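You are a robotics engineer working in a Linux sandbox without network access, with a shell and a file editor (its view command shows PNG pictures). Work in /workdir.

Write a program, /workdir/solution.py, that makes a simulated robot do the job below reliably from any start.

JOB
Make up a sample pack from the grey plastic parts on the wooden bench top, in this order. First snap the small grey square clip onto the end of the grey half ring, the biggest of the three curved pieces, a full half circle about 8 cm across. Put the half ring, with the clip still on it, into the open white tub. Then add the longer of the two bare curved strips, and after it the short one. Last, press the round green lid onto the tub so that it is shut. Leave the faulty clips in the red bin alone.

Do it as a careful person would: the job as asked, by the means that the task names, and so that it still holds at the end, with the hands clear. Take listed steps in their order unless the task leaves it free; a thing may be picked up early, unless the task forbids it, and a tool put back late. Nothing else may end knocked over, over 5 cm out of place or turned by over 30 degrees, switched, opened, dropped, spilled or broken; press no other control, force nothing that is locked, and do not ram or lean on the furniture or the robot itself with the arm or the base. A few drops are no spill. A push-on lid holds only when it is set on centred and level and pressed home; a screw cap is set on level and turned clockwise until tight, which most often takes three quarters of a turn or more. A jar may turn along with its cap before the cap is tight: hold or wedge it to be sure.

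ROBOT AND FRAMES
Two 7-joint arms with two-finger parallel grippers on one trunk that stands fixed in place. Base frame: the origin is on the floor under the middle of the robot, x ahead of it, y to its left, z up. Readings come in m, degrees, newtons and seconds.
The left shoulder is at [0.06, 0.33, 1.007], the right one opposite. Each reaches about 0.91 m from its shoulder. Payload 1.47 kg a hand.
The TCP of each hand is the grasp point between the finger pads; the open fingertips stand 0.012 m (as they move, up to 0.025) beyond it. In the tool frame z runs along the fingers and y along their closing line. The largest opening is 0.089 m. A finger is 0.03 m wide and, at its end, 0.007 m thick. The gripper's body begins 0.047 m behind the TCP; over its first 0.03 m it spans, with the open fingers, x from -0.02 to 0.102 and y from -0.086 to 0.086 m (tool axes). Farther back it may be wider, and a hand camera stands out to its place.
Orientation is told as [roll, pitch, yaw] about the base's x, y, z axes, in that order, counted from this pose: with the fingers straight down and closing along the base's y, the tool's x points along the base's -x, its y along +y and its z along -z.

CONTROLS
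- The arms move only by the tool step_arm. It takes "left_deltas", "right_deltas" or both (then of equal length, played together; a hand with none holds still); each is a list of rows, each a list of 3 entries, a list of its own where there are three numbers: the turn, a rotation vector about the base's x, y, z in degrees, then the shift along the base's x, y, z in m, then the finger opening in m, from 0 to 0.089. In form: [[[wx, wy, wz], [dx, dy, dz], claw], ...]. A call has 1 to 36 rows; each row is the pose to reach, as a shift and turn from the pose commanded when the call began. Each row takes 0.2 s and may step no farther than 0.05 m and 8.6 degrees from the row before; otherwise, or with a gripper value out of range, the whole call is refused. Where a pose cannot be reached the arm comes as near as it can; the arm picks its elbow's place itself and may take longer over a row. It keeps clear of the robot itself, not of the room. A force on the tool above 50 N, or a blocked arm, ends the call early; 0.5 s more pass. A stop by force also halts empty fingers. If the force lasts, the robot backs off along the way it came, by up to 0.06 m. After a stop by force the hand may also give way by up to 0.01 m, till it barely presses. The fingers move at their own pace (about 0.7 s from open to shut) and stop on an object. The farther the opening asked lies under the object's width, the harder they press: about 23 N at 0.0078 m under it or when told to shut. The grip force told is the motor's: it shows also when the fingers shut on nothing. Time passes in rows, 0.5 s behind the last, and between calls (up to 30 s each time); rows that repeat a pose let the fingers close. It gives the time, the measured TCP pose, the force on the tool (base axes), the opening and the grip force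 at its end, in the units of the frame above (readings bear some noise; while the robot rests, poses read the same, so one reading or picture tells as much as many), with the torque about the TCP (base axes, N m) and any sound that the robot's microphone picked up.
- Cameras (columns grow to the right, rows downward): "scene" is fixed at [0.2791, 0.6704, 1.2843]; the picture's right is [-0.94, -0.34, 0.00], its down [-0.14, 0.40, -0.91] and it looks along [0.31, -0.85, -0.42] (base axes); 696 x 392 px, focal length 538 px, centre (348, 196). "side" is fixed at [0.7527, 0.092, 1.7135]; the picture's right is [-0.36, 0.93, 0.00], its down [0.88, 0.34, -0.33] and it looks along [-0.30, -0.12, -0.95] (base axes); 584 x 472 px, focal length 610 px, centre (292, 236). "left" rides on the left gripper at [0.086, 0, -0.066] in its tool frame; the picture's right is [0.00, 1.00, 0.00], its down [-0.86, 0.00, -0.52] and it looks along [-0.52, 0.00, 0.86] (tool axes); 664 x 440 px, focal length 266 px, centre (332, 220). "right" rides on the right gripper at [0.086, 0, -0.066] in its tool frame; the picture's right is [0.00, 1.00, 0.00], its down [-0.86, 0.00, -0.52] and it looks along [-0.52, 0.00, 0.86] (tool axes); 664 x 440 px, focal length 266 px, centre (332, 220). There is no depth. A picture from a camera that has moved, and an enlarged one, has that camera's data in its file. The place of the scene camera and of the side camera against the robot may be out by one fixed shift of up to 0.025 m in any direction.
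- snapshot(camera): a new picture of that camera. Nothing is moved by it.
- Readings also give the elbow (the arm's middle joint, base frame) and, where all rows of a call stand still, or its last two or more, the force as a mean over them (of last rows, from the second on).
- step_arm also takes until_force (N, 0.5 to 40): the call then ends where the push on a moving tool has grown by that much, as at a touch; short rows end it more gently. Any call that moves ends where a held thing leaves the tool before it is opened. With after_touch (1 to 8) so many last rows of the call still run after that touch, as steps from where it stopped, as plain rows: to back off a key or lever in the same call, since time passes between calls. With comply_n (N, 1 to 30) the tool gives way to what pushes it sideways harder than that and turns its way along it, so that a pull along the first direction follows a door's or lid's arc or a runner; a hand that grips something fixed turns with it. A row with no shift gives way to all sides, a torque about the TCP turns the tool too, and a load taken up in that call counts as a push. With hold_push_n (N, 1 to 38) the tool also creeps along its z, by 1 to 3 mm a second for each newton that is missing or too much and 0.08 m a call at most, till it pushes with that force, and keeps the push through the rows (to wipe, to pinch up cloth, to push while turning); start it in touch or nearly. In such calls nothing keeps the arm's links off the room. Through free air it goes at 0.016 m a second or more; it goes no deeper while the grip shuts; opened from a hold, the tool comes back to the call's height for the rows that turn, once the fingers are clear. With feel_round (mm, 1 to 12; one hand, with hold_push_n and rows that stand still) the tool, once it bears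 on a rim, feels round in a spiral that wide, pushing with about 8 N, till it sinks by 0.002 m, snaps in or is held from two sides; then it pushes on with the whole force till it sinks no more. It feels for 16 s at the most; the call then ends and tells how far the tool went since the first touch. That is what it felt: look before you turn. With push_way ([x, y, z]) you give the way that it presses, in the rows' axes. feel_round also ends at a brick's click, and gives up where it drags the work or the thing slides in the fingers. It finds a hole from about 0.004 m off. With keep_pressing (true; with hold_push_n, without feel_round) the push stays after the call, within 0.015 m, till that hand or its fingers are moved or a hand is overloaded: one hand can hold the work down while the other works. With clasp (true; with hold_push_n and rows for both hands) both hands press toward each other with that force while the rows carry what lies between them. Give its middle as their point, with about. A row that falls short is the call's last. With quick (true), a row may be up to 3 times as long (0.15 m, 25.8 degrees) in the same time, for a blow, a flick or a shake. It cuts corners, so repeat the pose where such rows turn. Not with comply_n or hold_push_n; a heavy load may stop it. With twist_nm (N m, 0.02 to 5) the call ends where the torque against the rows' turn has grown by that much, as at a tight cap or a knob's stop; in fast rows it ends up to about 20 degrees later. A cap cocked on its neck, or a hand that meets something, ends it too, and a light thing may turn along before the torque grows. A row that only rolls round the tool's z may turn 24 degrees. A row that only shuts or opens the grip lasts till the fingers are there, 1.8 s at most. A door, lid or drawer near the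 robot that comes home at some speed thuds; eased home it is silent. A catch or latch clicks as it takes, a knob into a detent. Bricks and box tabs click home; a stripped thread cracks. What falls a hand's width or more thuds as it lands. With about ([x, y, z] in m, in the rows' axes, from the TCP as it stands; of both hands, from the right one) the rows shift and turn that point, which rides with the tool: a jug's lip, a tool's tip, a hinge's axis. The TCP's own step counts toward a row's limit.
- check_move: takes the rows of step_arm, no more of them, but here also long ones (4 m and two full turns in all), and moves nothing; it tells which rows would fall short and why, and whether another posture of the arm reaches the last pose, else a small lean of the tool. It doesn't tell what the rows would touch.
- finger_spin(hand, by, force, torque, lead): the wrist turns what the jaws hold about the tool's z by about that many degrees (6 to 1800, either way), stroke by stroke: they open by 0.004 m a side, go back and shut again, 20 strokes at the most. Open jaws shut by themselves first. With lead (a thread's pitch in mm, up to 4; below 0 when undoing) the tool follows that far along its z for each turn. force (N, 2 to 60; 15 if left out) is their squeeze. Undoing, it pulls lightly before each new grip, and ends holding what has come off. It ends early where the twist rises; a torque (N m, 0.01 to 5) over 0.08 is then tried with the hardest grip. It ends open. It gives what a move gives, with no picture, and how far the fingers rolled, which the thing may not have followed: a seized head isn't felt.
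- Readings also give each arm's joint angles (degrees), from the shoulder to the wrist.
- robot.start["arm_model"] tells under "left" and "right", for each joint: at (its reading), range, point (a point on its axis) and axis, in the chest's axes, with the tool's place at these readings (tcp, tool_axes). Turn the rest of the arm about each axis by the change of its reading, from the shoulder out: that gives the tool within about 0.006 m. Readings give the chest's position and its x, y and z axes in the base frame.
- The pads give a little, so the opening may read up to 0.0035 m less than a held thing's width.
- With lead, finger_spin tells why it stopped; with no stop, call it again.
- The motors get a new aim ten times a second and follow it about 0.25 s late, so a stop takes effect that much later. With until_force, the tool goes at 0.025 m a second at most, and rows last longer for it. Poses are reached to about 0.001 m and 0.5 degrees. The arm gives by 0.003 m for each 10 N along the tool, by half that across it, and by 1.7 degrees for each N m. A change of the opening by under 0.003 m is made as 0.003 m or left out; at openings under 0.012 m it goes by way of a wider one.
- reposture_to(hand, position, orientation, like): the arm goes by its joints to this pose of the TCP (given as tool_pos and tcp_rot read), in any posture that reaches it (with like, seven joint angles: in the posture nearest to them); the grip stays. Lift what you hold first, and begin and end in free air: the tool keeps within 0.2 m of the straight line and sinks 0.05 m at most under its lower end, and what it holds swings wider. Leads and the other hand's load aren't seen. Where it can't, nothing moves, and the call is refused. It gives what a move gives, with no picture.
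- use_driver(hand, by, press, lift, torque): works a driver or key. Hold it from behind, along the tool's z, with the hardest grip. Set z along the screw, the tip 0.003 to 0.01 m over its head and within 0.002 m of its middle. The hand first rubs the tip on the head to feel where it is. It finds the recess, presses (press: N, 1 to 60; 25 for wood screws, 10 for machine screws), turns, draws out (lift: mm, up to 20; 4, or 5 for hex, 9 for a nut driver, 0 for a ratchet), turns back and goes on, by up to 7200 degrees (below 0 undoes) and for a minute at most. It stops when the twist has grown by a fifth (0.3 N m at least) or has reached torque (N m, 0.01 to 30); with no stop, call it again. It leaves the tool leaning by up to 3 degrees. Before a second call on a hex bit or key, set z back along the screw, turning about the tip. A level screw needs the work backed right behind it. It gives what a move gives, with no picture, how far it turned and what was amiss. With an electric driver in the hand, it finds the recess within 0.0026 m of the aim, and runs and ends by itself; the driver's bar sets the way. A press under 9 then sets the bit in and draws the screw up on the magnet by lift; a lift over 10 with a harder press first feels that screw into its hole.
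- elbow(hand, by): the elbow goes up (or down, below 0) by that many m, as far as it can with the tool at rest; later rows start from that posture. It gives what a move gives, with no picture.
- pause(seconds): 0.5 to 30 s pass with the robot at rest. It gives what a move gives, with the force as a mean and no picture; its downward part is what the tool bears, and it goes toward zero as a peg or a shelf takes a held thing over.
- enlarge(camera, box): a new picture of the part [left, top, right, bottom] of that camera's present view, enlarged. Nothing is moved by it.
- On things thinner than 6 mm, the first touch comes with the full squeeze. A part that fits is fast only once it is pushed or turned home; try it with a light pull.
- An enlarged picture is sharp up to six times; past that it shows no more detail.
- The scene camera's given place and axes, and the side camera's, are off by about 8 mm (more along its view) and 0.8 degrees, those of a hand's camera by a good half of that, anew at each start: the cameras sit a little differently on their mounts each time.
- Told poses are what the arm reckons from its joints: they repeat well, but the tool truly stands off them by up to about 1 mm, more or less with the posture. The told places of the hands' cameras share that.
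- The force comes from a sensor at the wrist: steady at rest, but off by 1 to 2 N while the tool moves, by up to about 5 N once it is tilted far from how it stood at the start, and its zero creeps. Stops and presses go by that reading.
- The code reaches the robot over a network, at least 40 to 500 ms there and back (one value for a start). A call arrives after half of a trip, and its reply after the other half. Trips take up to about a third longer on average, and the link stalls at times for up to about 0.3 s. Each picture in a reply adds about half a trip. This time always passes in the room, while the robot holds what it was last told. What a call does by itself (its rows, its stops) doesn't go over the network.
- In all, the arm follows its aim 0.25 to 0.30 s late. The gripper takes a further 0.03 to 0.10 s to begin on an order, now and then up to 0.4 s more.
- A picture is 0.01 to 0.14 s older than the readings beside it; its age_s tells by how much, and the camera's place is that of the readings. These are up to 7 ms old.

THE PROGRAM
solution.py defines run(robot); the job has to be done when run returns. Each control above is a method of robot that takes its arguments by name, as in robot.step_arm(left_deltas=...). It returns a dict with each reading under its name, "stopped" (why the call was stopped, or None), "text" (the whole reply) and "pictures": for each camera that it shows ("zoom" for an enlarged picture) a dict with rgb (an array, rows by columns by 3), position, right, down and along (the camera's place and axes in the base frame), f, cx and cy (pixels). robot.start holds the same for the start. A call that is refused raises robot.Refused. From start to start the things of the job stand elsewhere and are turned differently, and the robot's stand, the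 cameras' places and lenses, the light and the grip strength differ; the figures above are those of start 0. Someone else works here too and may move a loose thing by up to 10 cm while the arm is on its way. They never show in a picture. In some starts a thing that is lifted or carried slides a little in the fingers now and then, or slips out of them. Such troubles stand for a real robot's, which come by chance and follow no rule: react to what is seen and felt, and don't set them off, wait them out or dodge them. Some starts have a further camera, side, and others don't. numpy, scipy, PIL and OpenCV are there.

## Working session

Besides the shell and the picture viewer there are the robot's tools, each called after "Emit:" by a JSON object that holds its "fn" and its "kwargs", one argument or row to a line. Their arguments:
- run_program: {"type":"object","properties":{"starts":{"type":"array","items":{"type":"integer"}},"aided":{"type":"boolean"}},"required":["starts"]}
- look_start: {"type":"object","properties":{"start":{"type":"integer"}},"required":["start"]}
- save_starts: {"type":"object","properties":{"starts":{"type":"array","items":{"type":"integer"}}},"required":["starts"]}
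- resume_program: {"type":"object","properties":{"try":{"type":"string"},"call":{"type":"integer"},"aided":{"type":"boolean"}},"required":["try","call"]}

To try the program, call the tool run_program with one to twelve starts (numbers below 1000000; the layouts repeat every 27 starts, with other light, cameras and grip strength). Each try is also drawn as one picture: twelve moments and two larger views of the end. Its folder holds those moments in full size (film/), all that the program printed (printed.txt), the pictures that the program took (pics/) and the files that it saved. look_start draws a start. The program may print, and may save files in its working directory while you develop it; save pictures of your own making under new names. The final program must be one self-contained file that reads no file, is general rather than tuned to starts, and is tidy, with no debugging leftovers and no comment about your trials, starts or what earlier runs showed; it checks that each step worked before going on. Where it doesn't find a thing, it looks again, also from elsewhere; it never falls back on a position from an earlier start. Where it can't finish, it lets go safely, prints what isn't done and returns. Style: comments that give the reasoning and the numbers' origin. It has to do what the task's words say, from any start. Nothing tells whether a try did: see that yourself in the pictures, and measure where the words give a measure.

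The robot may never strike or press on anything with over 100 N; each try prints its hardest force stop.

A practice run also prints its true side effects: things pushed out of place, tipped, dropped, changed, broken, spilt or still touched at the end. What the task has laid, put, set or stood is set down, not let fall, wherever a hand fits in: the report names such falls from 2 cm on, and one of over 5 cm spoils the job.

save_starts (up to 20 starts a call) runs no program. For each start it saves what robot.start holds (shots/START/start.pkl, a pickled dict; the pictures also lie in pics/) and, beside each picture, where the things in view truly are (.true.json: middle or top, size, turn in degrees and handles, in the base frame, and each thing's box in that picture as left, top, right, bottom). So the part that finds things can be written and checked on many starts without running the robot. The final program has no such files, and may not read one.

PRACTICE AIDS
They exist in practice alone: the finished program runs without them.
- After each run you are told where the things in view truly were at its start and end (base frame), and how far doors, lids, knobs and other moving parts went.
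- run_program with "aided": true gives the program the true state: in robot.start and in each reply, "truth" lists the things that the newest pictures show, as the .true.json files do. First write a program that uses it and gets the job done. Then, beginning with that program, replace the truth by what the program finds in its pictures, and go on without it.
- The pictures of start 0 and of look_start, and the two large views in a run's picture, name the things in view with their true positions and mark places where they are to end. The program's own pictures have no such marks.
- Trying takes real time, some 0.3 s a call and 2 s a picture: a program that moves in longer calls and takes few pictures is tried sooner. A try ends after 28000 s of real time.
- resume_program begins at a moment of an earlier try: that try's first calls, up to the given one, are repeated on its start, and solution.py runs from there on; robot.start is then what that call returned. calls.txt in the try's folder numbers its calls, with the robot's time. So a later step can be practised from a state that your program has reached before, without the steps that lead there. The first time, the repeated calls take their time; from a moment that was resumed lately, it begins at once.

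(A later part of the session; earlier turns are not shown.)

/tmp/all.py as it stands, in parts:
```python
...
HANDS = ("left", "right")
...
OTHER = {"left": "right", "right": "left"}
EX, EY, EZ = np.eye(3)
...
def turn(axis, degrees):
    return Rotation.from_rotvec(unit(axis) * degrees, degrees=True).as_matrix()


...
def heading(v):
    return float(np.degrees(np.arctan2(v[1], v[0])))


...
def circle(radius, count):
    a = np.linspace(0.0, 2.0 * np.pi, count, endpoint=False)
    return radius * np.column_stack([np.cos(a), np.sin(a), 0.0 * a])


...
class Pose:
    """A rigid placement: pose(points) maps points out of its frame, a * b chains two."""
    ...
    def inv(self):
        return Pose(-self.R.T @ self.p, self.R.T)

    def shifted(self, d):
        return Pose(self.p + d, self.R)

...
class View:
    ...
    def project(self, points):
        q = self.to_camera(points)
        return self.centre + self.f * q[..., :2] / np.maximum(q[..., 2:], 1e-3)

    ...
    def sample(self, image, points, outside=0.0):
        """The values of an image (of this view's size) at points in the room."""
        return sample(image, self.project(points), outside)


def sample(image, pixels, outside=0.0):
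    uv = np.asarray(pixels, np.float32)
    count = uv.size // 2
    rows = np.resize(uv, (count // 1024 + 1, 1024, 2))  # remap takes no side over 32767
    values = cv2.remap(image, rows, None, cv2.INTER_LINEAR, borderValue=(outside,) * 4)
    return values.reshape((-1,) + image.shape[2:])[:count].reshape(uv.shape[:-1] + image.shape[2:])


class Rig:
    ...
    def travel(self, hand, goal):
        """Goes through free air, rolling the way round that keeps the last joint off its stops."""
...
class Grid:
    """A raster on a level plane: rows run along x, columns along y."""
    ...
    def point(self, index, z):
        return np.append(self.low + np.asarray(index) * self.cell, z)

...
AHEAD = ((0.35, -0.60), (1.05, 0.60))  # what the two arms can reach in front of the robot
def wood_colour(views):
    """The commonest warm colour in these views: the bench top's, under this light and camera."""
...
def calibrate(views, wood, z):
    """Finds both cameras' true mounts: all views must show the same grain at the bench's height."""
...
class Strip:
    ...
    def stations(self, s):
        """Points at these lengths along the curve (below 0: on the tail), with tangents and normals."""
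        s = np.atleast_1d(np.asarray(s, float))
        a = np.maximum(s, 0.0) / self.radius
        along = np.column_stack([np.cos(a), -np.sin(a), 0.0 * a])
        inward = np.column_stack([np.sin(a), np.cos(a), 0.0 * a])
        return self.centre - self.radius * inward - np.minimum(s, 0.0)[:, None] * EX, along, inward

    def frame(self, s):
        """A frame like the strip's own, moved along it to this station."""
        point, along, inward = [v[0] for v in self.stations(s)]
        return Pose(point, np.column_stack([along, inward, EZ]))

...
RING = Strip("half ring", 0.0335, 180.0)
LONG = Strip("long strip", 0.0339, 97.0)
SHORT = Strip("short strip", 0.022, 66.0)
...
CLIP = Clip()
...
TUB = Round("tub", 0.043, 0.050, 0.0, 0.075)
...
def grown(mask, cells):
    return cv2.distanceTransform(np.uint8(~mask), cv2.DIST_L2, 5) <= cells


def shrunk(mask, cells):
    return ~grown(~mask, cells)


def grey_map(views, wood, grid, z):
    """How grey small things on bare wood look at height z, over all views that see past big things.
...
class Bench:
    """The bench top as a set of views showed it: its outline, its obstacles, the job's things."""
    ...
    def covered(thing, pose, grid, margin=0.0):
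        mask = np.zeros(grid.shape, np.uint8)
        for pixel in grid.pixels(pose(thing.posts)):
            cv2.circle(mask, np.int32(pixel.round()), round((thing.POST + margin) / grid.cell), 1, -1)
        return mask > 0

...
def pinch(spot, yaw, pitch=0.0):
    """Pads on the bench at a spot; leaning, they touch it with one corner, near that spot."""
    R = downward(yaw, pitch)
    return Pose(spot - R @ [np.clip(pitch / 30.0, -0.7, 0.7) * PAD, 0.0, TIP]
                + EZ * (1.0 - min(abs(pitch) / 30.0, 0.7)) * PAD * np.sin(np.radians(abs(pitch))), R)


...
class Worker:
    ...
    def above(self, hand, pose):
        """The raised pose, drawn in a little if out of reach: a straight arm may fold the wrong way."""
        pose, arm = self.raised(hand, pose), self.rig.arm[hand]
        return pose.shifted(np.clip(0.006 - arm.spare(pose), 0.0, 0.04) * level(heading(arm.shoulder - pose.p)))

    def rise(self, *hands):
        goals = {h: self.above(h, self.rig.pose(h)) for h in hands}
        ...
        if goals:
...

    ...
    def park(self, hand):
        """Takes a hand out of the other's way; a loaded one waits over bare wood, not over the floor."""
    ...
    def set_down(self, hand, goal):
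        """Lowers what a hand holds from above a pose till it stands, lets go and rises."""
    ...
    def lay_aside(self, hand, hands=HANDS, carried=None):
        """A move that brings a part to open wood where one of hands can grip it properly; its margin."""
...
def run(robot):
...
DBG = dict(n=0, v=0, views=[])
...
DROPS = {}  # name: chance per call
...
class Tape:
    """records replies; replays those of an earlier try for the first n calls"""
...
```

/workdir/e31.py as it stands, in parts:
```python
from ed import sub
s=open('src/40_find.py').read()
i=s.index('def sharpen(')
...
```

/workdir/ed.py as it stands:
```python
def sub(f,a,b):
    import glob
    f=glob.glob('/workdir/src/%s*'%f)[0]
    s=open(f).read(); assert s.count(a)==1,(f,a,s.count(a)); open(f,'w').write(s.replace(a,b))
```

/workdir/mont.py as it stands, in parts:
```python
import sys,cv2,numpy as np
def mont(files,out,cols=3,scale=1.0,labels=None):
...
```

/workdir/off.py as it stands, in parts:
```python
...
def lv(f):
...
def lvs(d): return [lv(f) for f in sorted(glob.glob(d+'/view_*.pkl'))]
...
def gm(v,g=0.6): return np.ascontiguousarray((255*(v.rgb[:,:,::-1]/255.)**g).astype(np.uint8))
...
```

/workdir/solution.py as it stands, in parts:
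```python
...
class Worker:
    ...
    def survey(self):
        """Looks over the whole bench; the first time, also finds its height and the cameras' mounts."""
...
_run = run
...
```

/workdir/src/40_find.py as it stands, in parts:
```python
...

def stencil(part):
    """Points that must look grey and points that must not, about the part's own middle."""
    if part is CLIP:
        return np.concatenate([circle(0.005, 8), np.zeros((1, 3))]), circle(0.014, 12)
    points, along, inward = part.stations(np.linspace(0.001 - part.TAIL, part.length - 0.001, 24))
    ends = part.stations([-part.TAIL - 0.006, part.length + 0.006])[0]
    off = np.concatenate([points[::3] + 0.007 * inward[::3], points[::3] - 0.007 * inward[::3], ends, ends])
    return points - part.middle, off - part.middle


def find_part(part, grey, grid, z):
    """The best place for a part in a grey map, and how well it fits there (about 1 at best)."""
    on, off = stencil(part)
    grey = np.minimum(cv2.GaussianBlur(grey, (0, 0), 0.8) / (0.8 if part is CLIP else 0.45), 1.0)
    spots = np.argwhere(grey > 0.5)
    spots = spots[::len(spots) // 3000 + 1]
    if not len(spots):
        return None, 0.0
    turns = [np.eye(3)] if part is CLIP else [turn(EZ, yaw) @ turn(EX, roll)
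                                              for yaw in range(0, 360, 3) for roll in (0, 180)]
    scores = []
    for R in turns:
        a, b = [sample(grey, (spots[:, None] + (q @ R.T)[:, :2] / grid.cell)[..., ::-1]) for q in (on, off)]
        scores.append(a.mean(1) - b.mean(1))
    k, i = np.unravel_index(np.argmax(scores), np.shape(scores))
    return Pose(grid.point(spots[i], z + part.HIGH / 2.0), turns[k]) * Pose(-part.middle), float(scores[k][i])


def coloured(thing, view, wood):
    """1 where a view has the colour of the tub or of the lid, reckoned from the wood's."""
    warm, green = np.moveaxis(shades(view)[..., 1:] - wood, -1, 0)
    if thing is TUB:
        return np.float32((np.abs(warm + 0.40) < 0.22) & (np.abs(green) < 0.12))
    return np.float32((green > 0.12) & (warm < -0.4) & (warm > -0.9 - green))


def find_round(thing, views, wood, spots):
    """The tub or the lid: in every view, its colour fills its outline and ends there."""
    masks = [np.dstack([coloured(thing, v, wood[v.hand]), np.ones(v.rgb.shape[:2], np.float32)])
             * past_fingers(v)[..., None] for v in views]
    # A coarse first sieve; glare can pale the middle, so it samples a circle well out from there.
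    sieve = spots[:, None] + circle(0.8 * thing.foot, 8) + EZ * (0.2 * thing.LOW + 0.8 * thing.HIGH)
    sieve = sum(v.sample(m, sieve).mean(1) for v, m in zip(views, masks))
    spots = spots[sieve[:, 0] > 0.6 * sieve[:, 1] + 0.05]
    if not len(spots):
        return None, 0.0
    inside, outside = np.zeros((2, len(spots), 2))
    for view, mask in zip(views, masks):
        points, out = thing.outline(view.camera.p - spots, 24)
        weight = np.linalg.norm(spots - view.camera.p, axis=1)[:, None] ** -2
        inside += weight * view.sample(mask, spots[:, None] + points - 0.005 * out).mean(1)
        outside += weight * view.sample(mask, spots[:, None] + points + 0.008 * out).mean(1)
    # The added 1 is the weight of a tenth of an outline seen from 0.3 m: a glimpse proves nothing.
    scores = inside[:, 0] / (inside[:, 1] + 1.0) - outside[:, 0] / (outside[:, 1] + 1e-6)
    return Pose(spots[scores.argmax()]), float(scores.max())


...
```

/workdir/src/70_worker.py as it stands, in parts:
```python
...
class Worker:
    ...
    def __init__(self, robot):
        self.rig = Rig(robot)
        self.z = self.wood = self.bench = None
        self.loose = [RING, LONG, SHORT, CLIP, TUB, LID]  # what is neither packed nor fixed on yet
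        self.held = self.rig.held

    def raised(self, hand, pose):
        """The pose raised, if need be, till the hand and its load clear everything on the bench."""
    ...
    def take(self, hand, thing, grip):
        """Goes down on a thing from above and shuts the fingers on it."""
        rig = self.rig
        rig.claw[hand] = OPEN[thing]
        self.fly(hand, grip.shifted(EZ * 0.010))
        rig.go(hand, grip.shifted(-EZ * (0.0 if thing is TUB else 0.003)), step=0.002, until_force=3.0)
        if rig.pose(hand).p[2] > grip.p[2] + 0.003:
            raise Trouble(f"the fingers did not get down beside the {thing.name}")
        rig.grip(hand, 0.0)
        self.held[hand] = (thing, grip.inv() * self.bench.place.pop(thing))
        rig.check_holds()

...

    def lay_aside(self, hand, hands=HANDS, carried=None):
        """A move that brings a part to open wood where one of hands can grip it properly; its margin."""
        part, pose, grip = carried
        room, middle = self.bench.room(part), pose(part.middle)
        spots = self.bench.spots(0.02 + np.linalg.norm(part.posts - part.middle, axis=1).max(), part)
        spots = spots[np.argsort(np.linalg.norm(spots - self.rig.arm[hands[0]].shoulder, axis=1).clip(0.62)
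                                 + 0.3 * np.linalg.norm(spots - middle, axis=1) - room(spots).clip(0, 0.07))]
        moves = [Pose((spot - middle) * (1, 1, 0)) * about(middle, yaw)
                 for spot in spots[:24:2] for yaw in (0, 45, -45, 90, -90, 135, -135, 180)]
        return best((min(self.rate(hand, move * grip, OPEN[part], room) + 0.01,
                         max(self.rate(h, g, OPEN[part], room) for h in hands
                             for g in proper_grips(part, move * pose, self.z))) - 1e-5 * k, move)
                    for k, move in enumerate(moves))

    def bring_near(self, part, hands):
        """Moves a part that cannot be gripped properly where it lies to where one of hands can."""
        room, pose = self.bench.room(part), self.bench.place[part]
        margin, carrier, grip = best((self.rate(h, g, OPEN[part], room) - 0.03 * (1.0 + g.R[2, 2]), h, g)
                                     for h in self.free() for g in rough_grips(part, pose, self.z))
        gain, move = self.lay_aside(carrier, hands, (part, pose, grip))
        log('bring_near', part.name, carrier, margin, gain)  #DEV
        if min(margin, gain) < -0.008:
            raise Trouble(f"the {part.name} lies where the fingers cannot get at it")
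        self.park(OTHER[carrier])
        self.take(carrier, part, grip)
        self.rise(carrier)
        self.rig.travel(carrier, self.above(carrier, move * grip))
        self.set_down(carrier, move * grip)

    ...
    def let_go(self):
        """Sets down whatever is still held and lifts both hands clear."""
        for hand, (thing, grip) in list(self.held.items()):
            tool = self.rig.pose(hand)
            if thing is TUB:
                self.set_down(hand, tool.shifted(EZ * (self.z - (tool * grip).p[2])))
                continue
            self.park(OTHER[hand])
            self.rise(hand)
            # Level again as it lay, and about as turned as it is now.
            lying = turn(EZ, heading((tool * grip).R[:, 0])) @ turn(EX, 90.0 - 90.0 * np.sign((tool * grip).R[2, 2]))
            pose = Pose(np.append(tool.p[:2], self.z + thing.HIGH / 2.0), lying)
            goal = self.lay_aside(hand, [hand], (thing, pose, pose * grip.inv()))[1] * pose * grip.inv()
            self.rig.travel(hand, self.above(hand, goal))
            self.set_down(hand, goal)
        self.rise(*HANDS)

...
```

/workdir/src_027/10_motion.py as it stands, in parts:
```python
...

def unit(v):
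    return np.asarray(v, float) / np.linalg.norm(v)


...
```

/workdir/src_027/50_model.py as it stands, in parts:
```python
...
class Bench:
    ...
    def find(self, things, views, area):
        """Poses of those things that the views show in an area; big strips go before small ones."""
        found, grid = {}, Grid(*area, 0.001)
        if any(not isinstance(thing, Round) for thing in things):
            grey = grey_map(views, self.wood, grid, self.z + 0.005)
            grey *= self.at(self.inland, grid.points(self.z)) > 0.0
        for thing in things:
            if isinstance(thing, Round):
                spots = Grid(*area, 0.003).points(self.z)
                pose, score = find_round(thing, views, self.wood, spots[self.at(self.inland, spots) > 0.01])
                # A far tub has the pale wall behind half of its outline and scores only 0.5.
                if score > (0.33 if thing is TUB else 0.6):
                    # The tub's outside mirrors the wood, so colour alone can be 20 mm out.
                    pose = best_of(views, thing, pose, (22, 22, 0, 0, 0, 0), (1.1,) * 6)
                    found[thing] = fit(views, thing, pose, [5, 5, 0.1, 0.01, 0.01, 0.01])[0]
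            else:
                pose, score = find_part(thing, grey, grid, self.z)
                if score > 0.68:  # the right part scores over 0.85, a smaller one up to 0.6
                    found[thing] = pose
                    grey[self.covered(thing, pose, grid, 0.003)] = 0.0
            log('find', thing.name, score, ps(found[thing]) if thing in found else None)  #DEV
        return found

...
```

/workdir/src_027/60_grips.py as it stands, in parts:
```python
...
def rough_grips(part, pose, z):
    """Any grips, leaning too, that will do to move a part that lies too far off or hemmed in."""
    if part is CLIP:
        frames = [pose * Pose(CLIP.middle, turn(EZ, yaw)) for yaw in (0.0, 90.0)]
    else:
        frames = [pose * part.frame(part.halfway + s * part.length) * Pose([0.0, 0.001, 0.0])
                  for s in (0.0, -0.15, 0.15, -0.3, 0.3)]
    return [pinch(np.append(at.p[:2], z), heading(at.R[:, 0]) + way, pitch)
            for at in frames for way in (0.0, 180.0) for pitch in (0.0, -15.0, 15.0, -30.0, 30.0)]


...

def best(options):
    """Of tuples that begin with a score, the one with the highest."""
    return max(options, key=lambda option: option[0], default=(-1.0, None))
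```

```bash
cd /workdir && cat > e34.py <<'E'
from ed import sub
s=open('src/40_find.py').read()
i=s.index('def stencil('); j=s.index('def coloured(')
s=s[:i]+'''def stencil(part, toppled):
    """Points that must look grey, points that must not, and the part's pose among them."""
    if part is CLIP:
        return np.concatenate([circle(0.005, 8), np.zeros((1, 3))]), circle(0.014, 12), Pose(-part.middle)
    points, _, inward = part.stations(np.linspace(0.001 - part.TAIL, part.length - 0.001, 24))
    ends = part.stations([-part.TAIL - 0.006, part.length + 0.006])[0]
    if toppled:  # fallen on its back, a strip shows as a straight bar as wide as it was high
        pose = Pose(R=turn(EX, 90.0)) * part.frame(part.halfway).inv()
        points, ends, aside = pose(points) * EX, pose(ends) * EX, 0.010 * EY
        on = points + np.resize([0.002, -0.002], (24, 1)) * EY
    else:
        pose = Pose(-part.middle)
        points, ends, aside = pose(points), pose(ends), 0.007 * inward[::3]
        on = points
    return on, np.concatenate([points[::3] + aside, points[::3] - aside, ends, ends]), pose


def find_part(part, grey, grid, z, toppled=False):
    """How well a part fits at its best place in a grey map (about 1 at best), and its pose there."""
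    on, off, pose = stencil(part, toppled)
    grey = np.minimum(cv2.GaussianBlur(grey, (0, 0), 0.8) / (0.8 if part is CLIP else 0.45), 1.0)
    spots = np.argwhere(grey > 0.5)
    spots = spots[::len(spots) // 3000 + 1]
    if not len(spots):
        return 0.0, None
    turns = [np.eye(3)] if part is CLIP else [turn(EZ, yaw) @ turn(EX, roll) for yaw in range(0, 360, 3)
                                              for roll in ((0,) if toppled else (0, 180))]
    scores = []
    for R in turns:
        a, b = [sample(grey, (spots[:, None] + (q @ R.T)[:, :2] / grid.cell)[..., ::-1]) for q in (on, off)]
        scores.append(a.mean(1) - b.mean(1))
    k, i = np.unravel_index(np.argmax(scores), np.shape(scores))
    return float(scores[k][i]), Pose(grid.point(spots[i], z + part.HIGH / 2.0), turns[k]) * pose


'''+s[j:]
s=s.replace('''    if not len(spots):
        return None, 0.0
''','''    if not len(spots):
        return 0.0, None
''').replace("return Pose(spots[scores.argmax()]), float(scores.max())","return float(scores.max()), Pose(spots[scores.argmax()])")
s=s.replace('''"""The tub or the lid: in every view, its colour fills its outline and ends there."""''','''"""Score and pose of the tub or the lid: in every view, its colour fills its outline and ends there."""''')
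open('src/40_find.py','w').write(s)
sub('50','pose, score = find_round(','score, pose = find_round(')
sub('50','''                pose, score = find_part(thing, grey, grid, self.z)
''','''                score, pose = find_part(thing, grey, grid, self.z)
                if score < 0.8 and thing in (LONG, SHORT):
                    score, pose = best([(score, pose), find_part(thing, grey, grid, self.z, toppled=True)])
''')
sub('60','''

def best(options):
    """Of tuples that begin with a score, the one with the highest."""
    return max(options, key=lambda option: option[0], default=(-1.0, None))
''','')
sub('10','''def unit(v):''','''def best(options):
    """Of tuples that begin with a score, the one with the highest."""
    return max(options, key=lambda option: option[0], default=(-1.0, None))


def unit(v):''')
sub('60','''    return [pinch(np.append(at.p[:2], z), heading(at.R[:, 0]) + way, pitch)
            for at in frames for way in (0.0, 180.0) for pitch in (0.0, -15.0, 15.0, -30.0, 30.0)]
''','''    # Upright pads can also hold with one end only, which gets them closer to a wall.
    styles = [(pitch, 0.0) for pitch in (0.0, -15.0, 15.0, -30.0, 30.0)] + [(0.0, -0.011), (0.0, 0.011)]
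    return [pinch(np.append(at.p[:2], z), heading(at.R[:, 0]) + way, pitch) * Pose(aside * EX)
            for at in frames for way in (0.0, 180.0) for pitch, aside in styles[:None if part is CLIP else 5]]
''')
sub('70','''        self.held = self.rig.held
''','''        self.held = self.rig.held
        self.taken = {}  # hand: its pose when it last took something off the bench
''')
sub('70','''        self.held[hand] = (thing, grip.inv() * self.bench.place.pop(thing))
''','''        self.held[hand], self.taken[hand] = (thing, grip.inv() * self.bench.place.pop(thing)), grip
''')
sub('70','''    def lay_aside(self, hand, hands=HANDS, carried=None):
        """A move that brings a part to open wood where one of hands can grip it properly; its margin."""
        part, pose, grip = carried
''','''    def lay_aside(self, part, pose, hand, grip, hands):
        """The margin and the move with which hand brings a part to where one of hands can grip it properly."""
''')
sub('70','self.lay_aside(carrier, hands, (part, pose, grip))','self.lay_aside(part, pose, carrier, grip, hands)')
sub('70','''            tool = self.rig.pose(hand)
            if thing is TUB:
                self.set_down(hand, tool.shifted(EZ * (self.z - (tool * grip).p[2])))
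                continue
            self.park(OTHER[hand])
            self.rise(hand)
            # Level again as it lay, and about as turned as it is now.
            lying = turn(EZ, heading((tool * grip).R[:, 0])) @ turn(EX, 90.0 - 90.0 * np.sign((tool * grip).R[2, 2]))
            pose = Pose(np.append(tool.p[:2], self.z + thing.HIGH / 2.0), lying)
            goal = self.lay_aside(hand, [hand], (thing, pose, pose * grip.inv()))[1] * pose * grip.inv()
            self.rig.travel(hand, self.above(hand, goal))
            self.set_down(hand, goal)
''','''            taken = self.taken[hand]
            if thing is TUB:
                goal = Pose(np.append(self.rig.pose(hand).p[:2], taken.p[2]), taken.R)
            else:
                self.park(OTHER[hand])
                self.rise(hand)
                goal = self.lay_aside(thing, taken * grip, hand, taken, [hand])[1] * taken
                self.rig.travel(hand, self.above(hand, goal))
            self.set_down(hand, goal)
''')
E
python3 e34.py && cat t11.py | head -20; grep -n 'DROP' runs/026_start131/log.txt runs/026_start130/log.txt | cut -c1-100
```

```text
# offline replay up to the tail sighting
import sys,os
from off import *
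import off
os.makedirs('/tmp/rp',exist_ok=True)
ims=[];names=[]
for r in sys.argv[1:]:
    d=os.path.abspath(glob.glob('/workdir/runs/'+r+'*')[0]); os.chdir('/tmp/rp'); DBG['n']=0
    got=[]
    f0=off.fit
    def spy(views,part,pose,leeway,until=None,**k):
        res=f0(views,part,pose,leeway,until,**k)
        if until==-0.002:
            got.append((views,pose,res)); raise Tape.Out()
        return res
    off.fit=spy
    try: Job(Tape(None,d,400)).carry_on()
    except Tape.Out: pass
    off.fit=f0
    views,pose,(seen,share)=got[0]
runs/026_start131/log.txt:55:[63] DROP clip [629.4, -7.8, 939.5] [127.5, 127.1, 0.0]
runs/026_start131/log.txt:122:[137] DROP half ring [637.1, 203.0, 939.8] [-83.0, 159.3, 0.3]
runs/026_start131/log.txt:255:[274] DROP half ring+ [631.1, -91.1, 947.3] [-46.0, 171.1, -13.7]
runs/026_start131/log.txt:312:[342] DROP short strip [554.5, 73.0, 939.7] [177.3, -30.8, 0.2]
runs/026_start130/log.txt:59:[66] DROP half ring [636.5, 201.5, 939.3] [-82.9, 159.6, 0.5]
runs/026_start130/log.txt:136:[152] DROP clip [619.7, 1.3, 926.4] [36.6, 149.9, 59.7]
```

```bash
cd /workdir && cat > t25.py <<'E'
import sys,os
from off import *
import off
os.makedirs('/tmp/rp',exist_ok=True)
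d=os.path.abspath(glob.glob('/workdir/runs/'+sys.argv[1]+'*')[0]); os.chdir('/tmp/rp'); 
if os.path.exists('log.txt'): os.remove('log.txt')
if len(sys.argv)>3: DROPS.update({'clip':0.3,'half ring':0.4,'half ring+':0.4,'long strip':0.5,'short strip':0.5})
try: run(Tape(None,d,int(sys.argv[2])))
except Tape.Out: print('out at',DBG['n'])
E
(python3 t25.py 026_start131 365 1 2>&1 | tail -4; grep -E 'DROP|find short|TROUB' /tmp/rp/log.txt | cut -c1-100; python3 t25.py 026_start130 200 1 2>&1 | tail -4;  grep -E 'DROP|find clip|TROUB' /tmp/rp/log.txt | cut -c1-100)
```

```text
  File "all", line 272, in unwind
  File "all", line 204, in call
  File "all", line 1990, in call
AssertionError: ('step_arm', 'reposture_to', 139)
[38] find short strip 0.976 [552.9, 78.9, 823.2] [0.0, 0.0, 171.0]
[63] DROP clip [629.4, -7.8, 939.5] [127.5, 127.1, 0.0]
[63] TROUBLE the clip is not in the fingers
[86] find short strip 0.9773 [552.9, 78.9, 823.2] [0.0, 0.0, 171.0]
[137] DROP half ring [637.1, 203.0, 939.8] [-83.0, 159.3, 0.3]
[137] TROUBLE the half ring is not in the fingers
  File "all", line 272, in unwind
  File "all", line 204, in call
  File "all", line 1990, in call
AssertionError: ('step_arm', 'reposture_to', 68)
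[37] find clip 0.9925 [635.0, 3.0, 821.4] [0.0, 0.0, 0.0]
[42] find clip 0.9893 [637.0, 3.0, 821.4] [0.0, 0.0, 0.0]
[46] find clip 0.989 [638.2, 2.7, 821.4] [0.0, 0.0, 0.0]
[66] DROP half ring [636.5, 201.5, 939.3] [-82.9, 159.6, 0.5]
[66] TROUBLE the half ring is not in the fingers
```

```bash
cd /workdir && cat >> src/90_dev.py <<'E'


def debug_join(robot, folder, state):
    """a job calibrated by an earlier try's first survey, going on from the resumed moment"""
    global Job
    job = Job(Tape(None, folder, 200))
    job.survey()
    tape = Tape(robot)
    job.rig.robot = tape
    job.rig.now.update(robot.start)
    job.rig.still = False
    state(job)
    DBG['n'] = 1000
    Job = lambda robot: job
    _run(tape)
E
cat > rs.sh <<'E'
#!/bin/bash
# rs.sh RUN 'python statements on job'
cd /workdir; cat src/*.py > solution.py
printf "\n_run = run\ndef _state(job):\n    $2\ndef run(robot):\n    debug_join(robot, '$(ls -d /workdir/runs/$1* | head -1)', _state)\n" >> solution.py
python3 -c "import ast;ast.parse(open('solution.py').read())"
E
chmod +x rs.sh; grep -E 'find tub|spot' runs/026_start131/log.txt | head -5 | cut -c1-100;  sed -n 341,346p runs/026_start131/calls.txt; ./rs.sh 026_start131 'job.loose = [SHORT, TUB, LID]; job.home = np.array([0.727, -0.209, job.z])'
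```

```text
[38] find tub 0.9083 [728.3, -209.4, 819.6] [-0.0, 0.0, -0.0]
[86] find tub 0.9069 [728.4, -209.4, 819.6] [-0.0, 0.0, -0.0]
[165] find tub 0.9151 [728.3, -209.5, 819.6] [-0.0, 0.0, -0.0]
[170] find tub 0.9561 [727.0, -209.1, 819.5] [-0.0, -0.0, 0.0]
[170] spot 0.0059 [ 0.623  -0.075   0.8194] 0.018 0.0073162913
341 573.2 s step_arm
342 574.6 s step_arm
343 577.4 s step_arm
344 579.4 s step_arm
345 582.6 s step_arm
346 585.8 s step_arm
```

Emit:
{"fn": "resume_program", "kwargs": {
  "try": "026_start131",
  "call": 346
}}

```text
start 131: the program ran to its end; ended at 779 s after 106 calls; force stops 0; side effects: none; picture: runs/029_start131/film.png
truly, at the start (base frame, m): half ring middle [0.662, 0.195, 0.824], turned -103.0 degrees; packing tub middle [0.727, -0.209, 0.858], turned -148.0 degrees; long curved strip middle [0.647, 0.265, 0.824], turned -168.0 degrees; short curved strip middle [0.556, 0.071, 0.824], turned -154.0 degrees; ink pad middle [0.548, 0.51, 0.828], turned -90.0 degrees; rubber stamp middle [0.518, 0.39, 0.859], turned -85.0 degrees; tub lid middle [0.54, -0.17, 0.824], turned 180.0 degrees
truly, at the end (base frame, m): half ring middle [0.741, -0.213, 0.829], turned 35.0 degrees; packing tub middle [0.726, -0.208, 0.858], turned -150.0 degrees; long curved strip middle [0.726, -0.21, 0.828], turned 148.0 degrees; rubber stamp middle [0.518, 0.39, 0.859], turned -85.0 degrees; ink pad middle [0.548, 0.51, 0.828], turned -90.0 degrees; gauge block middle [0.548, -0.32, 0.83], turned -90.0 degrees; red peak marker middle [0.601, -0.452, 0.839], slid to 0.0 (shut 0.0, open 0.025); pull tester fork middle [0.598, -0.47, 0.839], slid to -0.0 (shut 0.0, open 0.025); tub lid middle [0.726, -0.208, 0.894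], turned 178.0 degrees; grey clip middle [0.718, -0.242, 0.832], turned 48.0 degrees; right packing bench drawer middle [0.669, -0.348, 0.682], slid to 0.0 (shut 0.0, open 0.365)
truly, parts that move: red peak marker slides from 0 (shut) to 25 (open) mm: 0 at the start, 0 to 0 on the way, 0 at the end; pull tester fork slides from 0 (shut) to 25 (open) mm: -0 at the start, -0 to -0 on the way, -0 at the end; left packing bench drawer slides from 0 (shut) to 365 (open) mm: 0 at the start, 0 to 0 on the way, 0 at the end; bottom left parts cabinet drawer slides from 0 (shut) to 125 (open) mm: 0 at the start, 0 to 0 on the way, 0 at the end; bottom second parts cabinet drawer slides from 0 (shut) to 125 (open) mm: 0 at the start, 0 to 0 on the way, 0 at the end; right packing bench drawer slides from 0 (shut) to 365 (open) mm: 0 at the start, 0 to 0 on the way, 0 at the end; bottom third parts cabinet drawer slides from 0 (shut) to 125 (open) mm: 0 at the start, 0 to 0 on the way, 0 at the end; bottom right parts cabinet drawer slides from 0 (shut) to 125 (open) mm: 0 at the start, 0 to 0 on the way, 0 at the end
The sample pack is made up and shut.
```

```bash
cd /workdir && grep -vE '^   #' runs/029_start131/log.txt | grep -E '^\[1[0-9]{3}\]' | cut -c1-130 | head -24; grep -E '^   #10(2[0-9]|3[0-9]|4[0-9]) ' runs/029_start131/log.txt | grep -o '^   #[0-9]* \|op[0-9./]*' | tr '\n' ' '; echo; ls runs/029_start131 | grep view | tr '\n' ' '
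```

```text
[1023] find short strip 0.9731 [554.3, 1.3, 824.1] [89.7, -10.8, 15.5]
[1023] find tub 0.9468 [624.0, -69.1, 819.7] [-0.0, 0.0, -0.0]
[1023] find lid 0.9862 [539.9, -170.2, 819.1] [0.0, -0.0, 0.0]
[1023] truth half ring [0.662, 0.195, 0.824] -103.0 90 [0.82, 0.827]
[1023] truth grey clip [0.63, 0.003, 0.822] 180.0 90 [0.82, 0.824]
[1023] truth long curved strip [0.647, 0.265, 0.824] -168.0 90 [0.82, 0.827]
[1023] truth short curved strip [0.556, 0.071, 0.824] -154.0 90 [0.82, 0.827]
[1023] truth packing tub [0.727, -0.209, 0.858] -148.0 0 [0.82, 0.895]
[1023] truth tub lid [0.54, -0.17, 0.824] 180.0 0 [0.82, 0.829]
[1029] find tub 0.9565 [623.9, -68.9, 819.4] [0.0, -0.0, 0.0]
[1029] spot 0.0052 [0.665  0.009  0.8194] 0.012772098 0.016
[1029] carry left 0.012 [ 0.6445 -0.0299  0.8194] 0.015 35.3483
[1045] find short strip 0.8603 [544.6, -1.6, 823.2] [18.8, 179.0, 0.0]
[1050] deep [-1.4, 3.3, 43.2] [0.0, 180.0, 0.0] 0.0183
[1053] find tub 0.9474 [666.3, 8.7, 819.5] [-0.0, -0.0, -0.0]
[1055] short by [-0.0006 -0.0001  0.0003]
[1058] clasp 0.012772098 [('[562.2, -108.9, 845.8] [165.6, -29.2, -3.1]', array([0.34202014, 0.93969262, 0.        ])), ('[517.5, 
[1065] find lid 0.976 [540.1, -169.7, 819.3] [-0.0, -0.0, 0.0]
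[1072] lid in hands 0.8739 0.1201 [-0.9, 0.6, -2.2] [-1.0, 0.2, 0.0]
[1076] lid in hands 0.9364 0.1202 [-0.9, 0.5, -2.3] [-0.1, 0.1, -0.0]
[1076] lid off 0.8734 [  0.3693   0.8378 -88.6446] [-0.9336  0.2568  0.0094]
[1085] find covered tub 0.9374 [665.1, 8.1, 819.3] [-0.0, -0.0, -0.0]
[1088] press [ 0.0004 -0.0001  0.0003] [0.2 0.5 0.8]
[1092] slide covered tub left 0.0163 [0.6651 0.0081 0.8193] [ 0.727  -0.209   0.8194]
   #1020  op0.0888/0 op0.0888/0    #1024  op0.0888/0    #1025  op0.0888/0    #1026  op0.0888/0    #1027  op0.0888/0    #1030  op0.0888/0    #1031  op0.0300/0    #1032  op0.0300/0    #1033  op0.0300/0    #1034  op0.0067/28    #1035  op0.0067/28    #1036  op0.0067/27    #1037  op0.0067/28    #1038  op0.0067/27    #1039  op0.0067/28 op    #1040  op0.0300/0    #1041  op0.0300/0    #1042  op0.0300/0    #1043  op0.0216/0    #1046  op0.0216/0    #1047  op0.0216/0    #1048  op0.0216/0 op    #1049  op0.0076/28 
view_007.pkl view_008.pkl view_025.pkl view_026.pkl view_029.pkl view_030.pkl view_033.pkl view_034.pkl view_037.pkl view_038.pkl view_1006.pkl view_1007.pkl view_1010.pkl view_1011.pkl view_1014.pkl view_1015.pkl view_1018.pkl view_1019.pkl view_1022.pkl view_1023.pkl view_1029.pkl view_1045.pkl view_1053.pkl view_1064.pkl view_1065.pkl view_1071.pkl view_1072.pkl view_1075.pkl view_1076.pkl view_1085.pkl view_1096.pkl view_1105.pkl 
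```

```bash
cd /workdir && cat > t26.py <<'E'
from off import *
ims=[]
for n,pt,r in ((1045,(0.555,0,0.823),60),(1053,(0.666,0.009,0.84),110),(1064,(0.666,0.009,0.84),110),(1065,(0.666,0.009,0.84),110)):
    v=lv('runs/029_start131/view_%d.pkl'%n); u,w=np.clip(v.project(np.array(pt)),r,np.array([664,440])-r).astype(int)
    ims.append(cv2.resize(gm(v)[w-r:w+r,u-r:u+r],(320,320),interpolation=cv2.INTER_CUBIC))
mont(ims,'/tmp/m.png',4)
E
python3 t26.py;  grep -E '^   #10(5[0-9]) ' runs/029_start131/log.txt | grep -o '^   #[0-9]* \|op0[0-9./]*' | tr '\n' ' '; ls runs/029_start131/film
```

```text
   #1050  op0.0076/28    #1051  op0.0072/28    #1054  op0.0072/28    #1055  op0.0072/28    #1056  op0.0127/0    #1057  op0.0127/0    #1058  op0.0000/23    #1059  op0.0000/22 00_0s.png
01_31s.png
02_73s.png
03_101s.png
04_131s.png
05_191s.png
06_239s.png
07_335s.png
08_418s.png
09_525s.png
10_719s.png
11_779s.png
```

View /tmp/m.png

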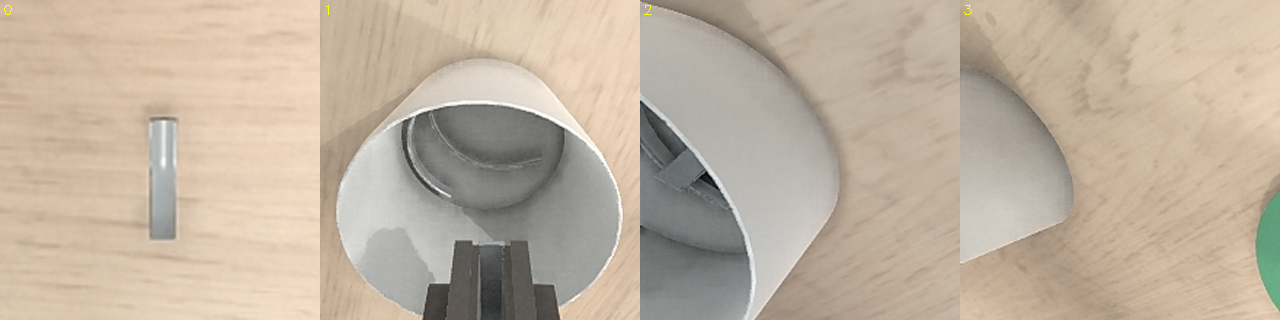

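```bash
cd /workdir && cat > t27.py <<'E'
from off import *
import off,re
off.log=lambda *a:None
for d in sorted(glob.glob('runs/027_*'))[:8]:
    vs=lvs(d)[:10]
    z=0.8193
    wood={h:wood_colour([v for v in vs[2:] if v.hand==h]) for h in HANDS}
    calibrate(vs[2:],wood,z)
    b=Bench(z,wood,vs[2:],[RING,LONG,SHORT,CLIP])
    grid=Grid(*AHEAD,0.001); grey=grey_map(vs[2:],wood,grid,z+0.005); grey*=b.at(b.inland,grid.points(z))>0
    g=grey.copy(); g[b.covered(CLIP,b.place[CLIP],grid,0.003)]=0
    s1,p1=find_part(CLIP,g,grid,z)
    bars=[round(find_part(t,g,grid,z,True)[0],2) for t in (LONG,SHORT)]
    for t in (RING,LONG,SHORT): g[b.covered(t,b.place[t],grid,0.003)]=0
    s2,p2=find_part(CLIP,g,grid,z)
    print(d[-3:],round(s1,2),p1.p.round(2),round(s2,2),p2 and p2.p.round(2),'bars',bars,[round(find_part(t,g,grid,z,True)[0],2) for t in (LONG,SHORT)])
E
python3 t27.py
```

```text
132 0.53 [0.7  0.2  0.82] 0.17 [ 0.66 -0.52  0.82] bars [0.6, 0.89] [0.27, 0.34]
133 0.49 [0.56 0.03 0.82] 0.49 [ 0.73 -0.57  0.82] bars [0.56, 0.86] [0.3, 0.54]
134 0.55 [0.75 0.15 0.82] 0.45 [0.65 0.59 0.82] bars [0.88, 0.9] [0.88, 0.9]
137 0.54 [0.75 0.15 0.82] 0.46 [0.66 0.59 0.82] bars [0.69, 0.93] [0.69, 0.93]
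145 0.53 [0.75 0.09 0.82] 0.0 None bars [0.55, 0.87] [0.0, 0.0]
146 0.59 [0.75 0.09 0.82] 0.0 None bars [0.56, 0.89] [0.03, 0.04]
153 0.52 [0.7  0.2  0.82] 0.16 [ 0.65 -0.53  0.82] bars [0.61, 0.9] [0.35, 0.39]
154 0.52 [0.7  0.2  0.82] 0.24 [ 0.65 -0.52  0.82] bars [0.6, 0.9] [0.34, 0.41]
```

```bash
cd /workdir && cat > t28.py <<'E'
from off import *
import off,re
off.log=lambda *a:None
ims=[]
for d in ['runs/027_start134','runs/027_start137']:
    vs=lvs(d)[:10]; z=0.8193
    wood={h:wood_colour([v for v in vs[2:] if v.hand==h]) for h in HANDS}
    calibrate(vs[2:],wood,z)
    b=Bench(z,wood,vs[2:],[RING,LONG,SHORT,CLIP])
    grid=Grid(*AHEAD,0.001); g=grey_map(vs[2:],wood,grid,z+0.005); g*=b.at(b.inland,grid.points(z))>0
    for t in b.place: g[b.covered(t,b.place[t],grid,0.003)]=0
    s,p=find_part(SHORT,g,grid,z,True); print(s,p.p)
    for v in vs[2:]:
        u=v.project(p.p)
        if 0<u[0]<664 and 0<u[1]<440 and v.to_camera(p.p)[2]>0:
            im=gm(v); cv2.circle(im,tuple(u.astype(int)),12,(0,0,255),1); ims.append(im); break
mont(ims,'/tmp/m.png',2,0.8)
E
python3 t28.py
```

```text
0.8954945206642151 [0.64366969 0.595      0.82393042]
0.926399827003479 [0.62866969 0.595      0.82393042]
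```

View /tmp/m.png

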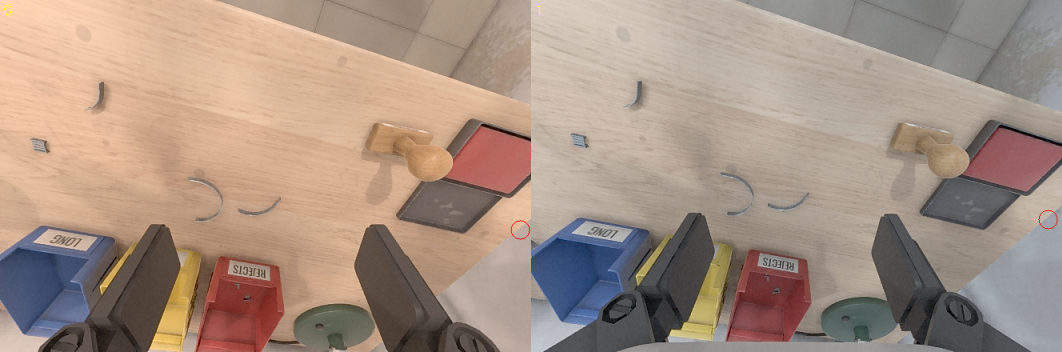

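```bash
cd /workdir && cat > e35.py <<'E'
from ed import sub
sub('40','''        big = grown(~grown(shrunk(bare, 3.0 * mm), 15.0 * mm), 16.0 * mm)
''','''        core = ~grown(shrunk(bare, 3.0 * mm), 15.0 * mm)
        core[[0, -1]] = core[:, [0, -1]] = True  # what the map's border cuts off may be big
        big = grown(core, 16.0 * mm)
''')
sub('50','''                score, pose = find_part(thing, grey, grid, self.z)
                if score < 0.8 and thing in (LONG, SHORT):
                    score, pose = best([(score, pose), find_part(thing, grey, grid, self.z, toppled=True)])
                if score > 0.68:  # the right part scores over 0.85, a smaller one up to 0.6
''','''                # In the open the right part scores over 0.85, a wrong one up to 0.6.
                enough = 0.62 if thing is CLIP else 0.68
                score, pose = find_part(thing, grey, grid, self.z)
                if score <= enough and thing in (LONG, SHORT):
                    score, pose = find_part(thing, grey, grid, self.z, toppled=True)
                if score > enough:
''')
E
python3 e35.py; python3 t27.py | head -4; grep -nE 'TROUBLE|spot|find clip' runs/026_start130/log.txt | cut -c1-100 | sed -n 5,20p; ./rs.sh 026_start130 'pass'
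```

```text
132 0.53 [0.7  0.2  0.82] 0.17 [ 0.66 -0.52  0.82] bars [0.6, 0.89] [0.27, 0.34]
133 0.49 [ 0.73 -0.57  0.82] 0.49 [ 0.73 -0.57  0.82] bars [0.56, 0.86] [0.3, 0.54]
134 0.55 [0.75 0.15 0.82] 0.14 [ 0.71 -0.58  0.82] bars [0.59, 0.9] [0.1, 0.17]
137 0.54 [0.75 0.15 0.82] 0.25 [ 0.71 -0.58  0.82] bars [0.59, 0.9] [0.18, 0.32]
78:[95] find clip 0.9826 [653.0, -262.0, 821.4] [0.0, 0.0, 0.0]
91:[100] spot 0.0077 [ 0.623  -0.054   0.8192] 0.018 0.0073162913
108:[117] find clip 0.9788 [652.0, -264.0, 821.4] [0.0, 0.0, 0.0]
111:[121] find clip 0.9742 [652.0, -263.6, 821.4] [0.0, 0.0, 0.0]
137:[152] TROUBLE the clip is not in the fingers
158:[184] find clip 0.6712 None
168:[200] find clip 0.8309 [758.0, 57.0, 821.4] [0.0, 0.0, 0.0]
179:[204] find clip 0.6362 None
180:[204] TROUBLE the clip is no longer where it was
193:[228] find clip 0.7443 [757.0, 58.0, 821.4] [0.0, 0.0, 0.0]
205:[233] find clip 0.6636 None
206:[233] TROUBLE the clip is no longer where it was
218:[256] find clip 0.6994 [756.0, 57.0, 821.4] [0.0, 0.0, 0.0]
230:[261] find clip 0.6814 [757.0, 57.0, 821.4] [0.0, 0.0, 0.0]
236:[265] TROUBLE something is in the hand's way
251:[291] find clip 0.9838 [759.0, 57.0, 821.4] [0.0, 0.0, 0.0]
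```

```bash
cd /workdir && grep -E 'find tub' runs/026_start130/log.txt | head -4 | cut -c1-80; ./rs.sh 026_start130 'job.home = np.array([0.690, -0.150, job.z])'
```

```text
[37] find tub 0.9721 [691.4, -149.4, 819.3] [-0.0, 0.0, -0.0]
[95] find tub 0.977 [691.3, -149.4, 819.3] [-0.0, 0.0, -0.0]
[100] find tub 0.9571 [690.8, -150.2, 819.2] [-0.0, 0.0, -0.0]
[184] find tub 0.9714 [625.2, -53.8, 819.3] [-0.0, 0.0, 0.0]
```

Emit:
{"fn": "resume_program", "kwargs": {
  "try": "026_start130",
  "call": 200
}}

```text
start 130: the program ran to its end; ended at 686 s after 229 calls; force stops 0; side effects: none; picture: runs/030_start130/film.png
truly, at the start (base frame, m): half ring middle [0.662, 0.195, 0.824], turned -103.0 degrees; packing tub middle [0.69, -0.15, 0.858], turned 61.0 degrees; long curved strip middle [0.647, 0.265, 0.824], turned -168.0 degrees; short curved strip middle [0.556, 0.071, 0.824], turned -154.0 degrees; tub lid middle [0.54, -0.17, 0.824], turned 180.0 degrees; gauge block middle [0.548, -0.32, 0.83], turned -90.0 degrees
truly, at the end (base frame, m): half ring middle [0.561, 0.151, 0.824], turned -42.0 degrees; packing tub middle [0.625, -0.054, 0.858], turned 60.0 degrees; long curved strip middle [0.647, 0.265, 0.824], turned -168.0 degrees; short curved strip middle [0.556, 0.071, 0.824], turned -154.0 degrees; rubber stamp middle [0.518, 0.39, 0.859], turned -85.0 degrees; ink pad middle [0.548, 0.51, 0.828], turned -90.0 degrees; gauge block middle [0.548, -0.32, 0.83], turned -90.0 degrees; red peak marker middle [0.601, -0.452, 0.839], slid to 0.0 (shut 0.0, open 0.025); pull tester fork middle [0.598, -0.47, 0.839], slid to -0.0 (shut 0.0, open 0.025); tub lid middle [0.54, -0.17, 0.824], turned 180.0 degrees
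truly, parts that move: red peak marker slides from 0 (shut) to 25 (open) mm: 0 at the start, 0 to 0 on the way, 0 at the end; pull tester fork slides from 0 (shut) to 25 (open) mm: -0 at the start, -0 to -0 on the way, -0 at the end; left packing bench drawer slides from 0 (shut) to 365 (open) mm: 0 at the start, 0 to 0 on the way, 0 at the end; bottom third parts cabinet drawer slides from 0 (shut) to 125 (open) mm: 0 at the start, 0 to 0 on the way, 0 at the end; right packing bench drawer slides from 0 (shut) to 365 (open) mm: 0 at the start, 0 to 0 on the way, 0 at the end; bottom right parts cabinet drawer slides from 0 (shut) to 125 (open) mm: 0 at the start, 0 to 0 on the way, 0 at the end; desk fan speed dial turns from 0 (shut) to 120 (open) degrees: 0 at the start, 0 to 0 on the way, 0 at the end; third right parts cabinet drawer slides from 0 (shut) to 125 (open) mm: 0 at the start, 0 to 0 on the way, 0 at the end
Trouble: the clip is no longer where it was
Trouble: the clip is no longer where it was
Trouble: something is in the hand's way
Trouble: something is in the hand's way
Trouble: something is in the hand's way
Trouble: something is in the hand's way
Trouble: something is in the hand's way
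Not done: the clip is not on the half ring; the half ring is not in the tub; the long strip is not in the tub; the short strip is not in the tub; the lid is not pressed on; the tub is not back in its place
```

```bash
cd /workdir && grep -E 'find clip|bring_near|TROUBLE|STOP|\] clip' runs/030_start130/log.txt | grep -E '^\[1[0-9]{3}\]|#1[0-9]{3}' | cut -c1-200 | sed -n 1,24p; cat > t29.py <<'E'
from off import *
ims=[]
fs=sorted(glob.glob('runs/030_start130/view_1[0-9][0-9][0-9].pkl'))
for f in fs:
    v=lv(f); pt=np.array([0.757,0.057,0.821]); u=v.project(pt)
    if v.f<400 and np.linalg.norm(v.camera.p-pt)<0.26 and 60<u[0]<600 and 60<u[1]<380:
        u,w=u.astype(int); ims.append((f[-8:-4],cv2.resize(gm(v)[w-60:w+60,u-60:u+60],(300,300),interpolation=cv2.INTER_CUBIC)))
ims=ims[:4]; mont([i[1] for i in ims],'/tmp/m.png',4,1.0,[i[0] for i in ims])
E
python3 t29.py
```

```text
[1025] find clip 0.7612 [757.0, 58.0, 821.4] [0.0, 0.0, 0.0]
[1031] find clip 0.6144 None
[1031] TROUBLE the clip is no longer where it was
[1054] find clip 0.6788 [755.0, 57.0, 821.4] [0.0, 0.0, 0.0]
[1059] find clip 0.6166 None
[1059] TROUBLE the clip is no longer where it was
[1083] find clip 0.7069 [755.0, 57.0, 821.4] [0.0, 0.0, 0.0]
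[1088] find clip 0.6809 [757.0, 57.0, 821.4] [0.0, 0.0, 0.0]
[1089] clip 0.6053 [0.0043 0.0071 0.2213]
[1089] bring_near clip left -0.005 0.02
   #1091 t474 step_ {'until_force': 5.0} l [0.7542, 0.0571, 0.9128] [-0.2, 15.0, -167.4] F[0.4, -0.6, -0.5] op0.0255/0 q[43, 61, -47, 46, 34, 69, 24] STOP stopped in row 2 (left hand): the force on th
[1091] TROUBLE something is in the hand's way
[1116] find clip 0.8305 [758.0, 58.0, 821.4] [0.0, 0.0, 0.0]
[1121] find clip 0.6683 [761.0, 57.0, 821.4] [0.0, 0.0, 0.0]
[1122] clip 0.9605 [0.0039 0.0059 0.2201]
[1122] bring_near clip left -0.005 0.02
   #1124 t523 step_ {'until_force': 5.0} l [0.746, 0.0581, 0.911] [-0.2, 15.3, 102.3] F[0.6, -0.7, 0.4] op0.0260/0 q[21, 58, -9, 39, 21, 74, -65] STOP stopped in row 2 (left hand): the force on the to
[1124] TROUBLE something is in the hand's way
[1148] find clip 0.9902 [759.0, 58.0, 821.4] [0.0, 0.0, 0.0]
[1154] find clip 0.985 [762.0, 58.0, 821.4] [0.0, 0.0, 0.0]
[1155] clip 0.9605 [0.0036 0.0089 0.22  ]
[1155] bring_near clip left -0.005 0.02
   #1158 t575 step_ {'until_force': 5.0} l [0.7456, 0.0597, 0.9115] [0.2, -15.0, -77.7] F[0.7, -0.9, -0.1] op0.0255/0 q[33, 67, -55, 36, 63, 85, 106] STOP stopped in row 2 (left hand): the force on th
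[1158] TROUBLE something is in the hand's way
```

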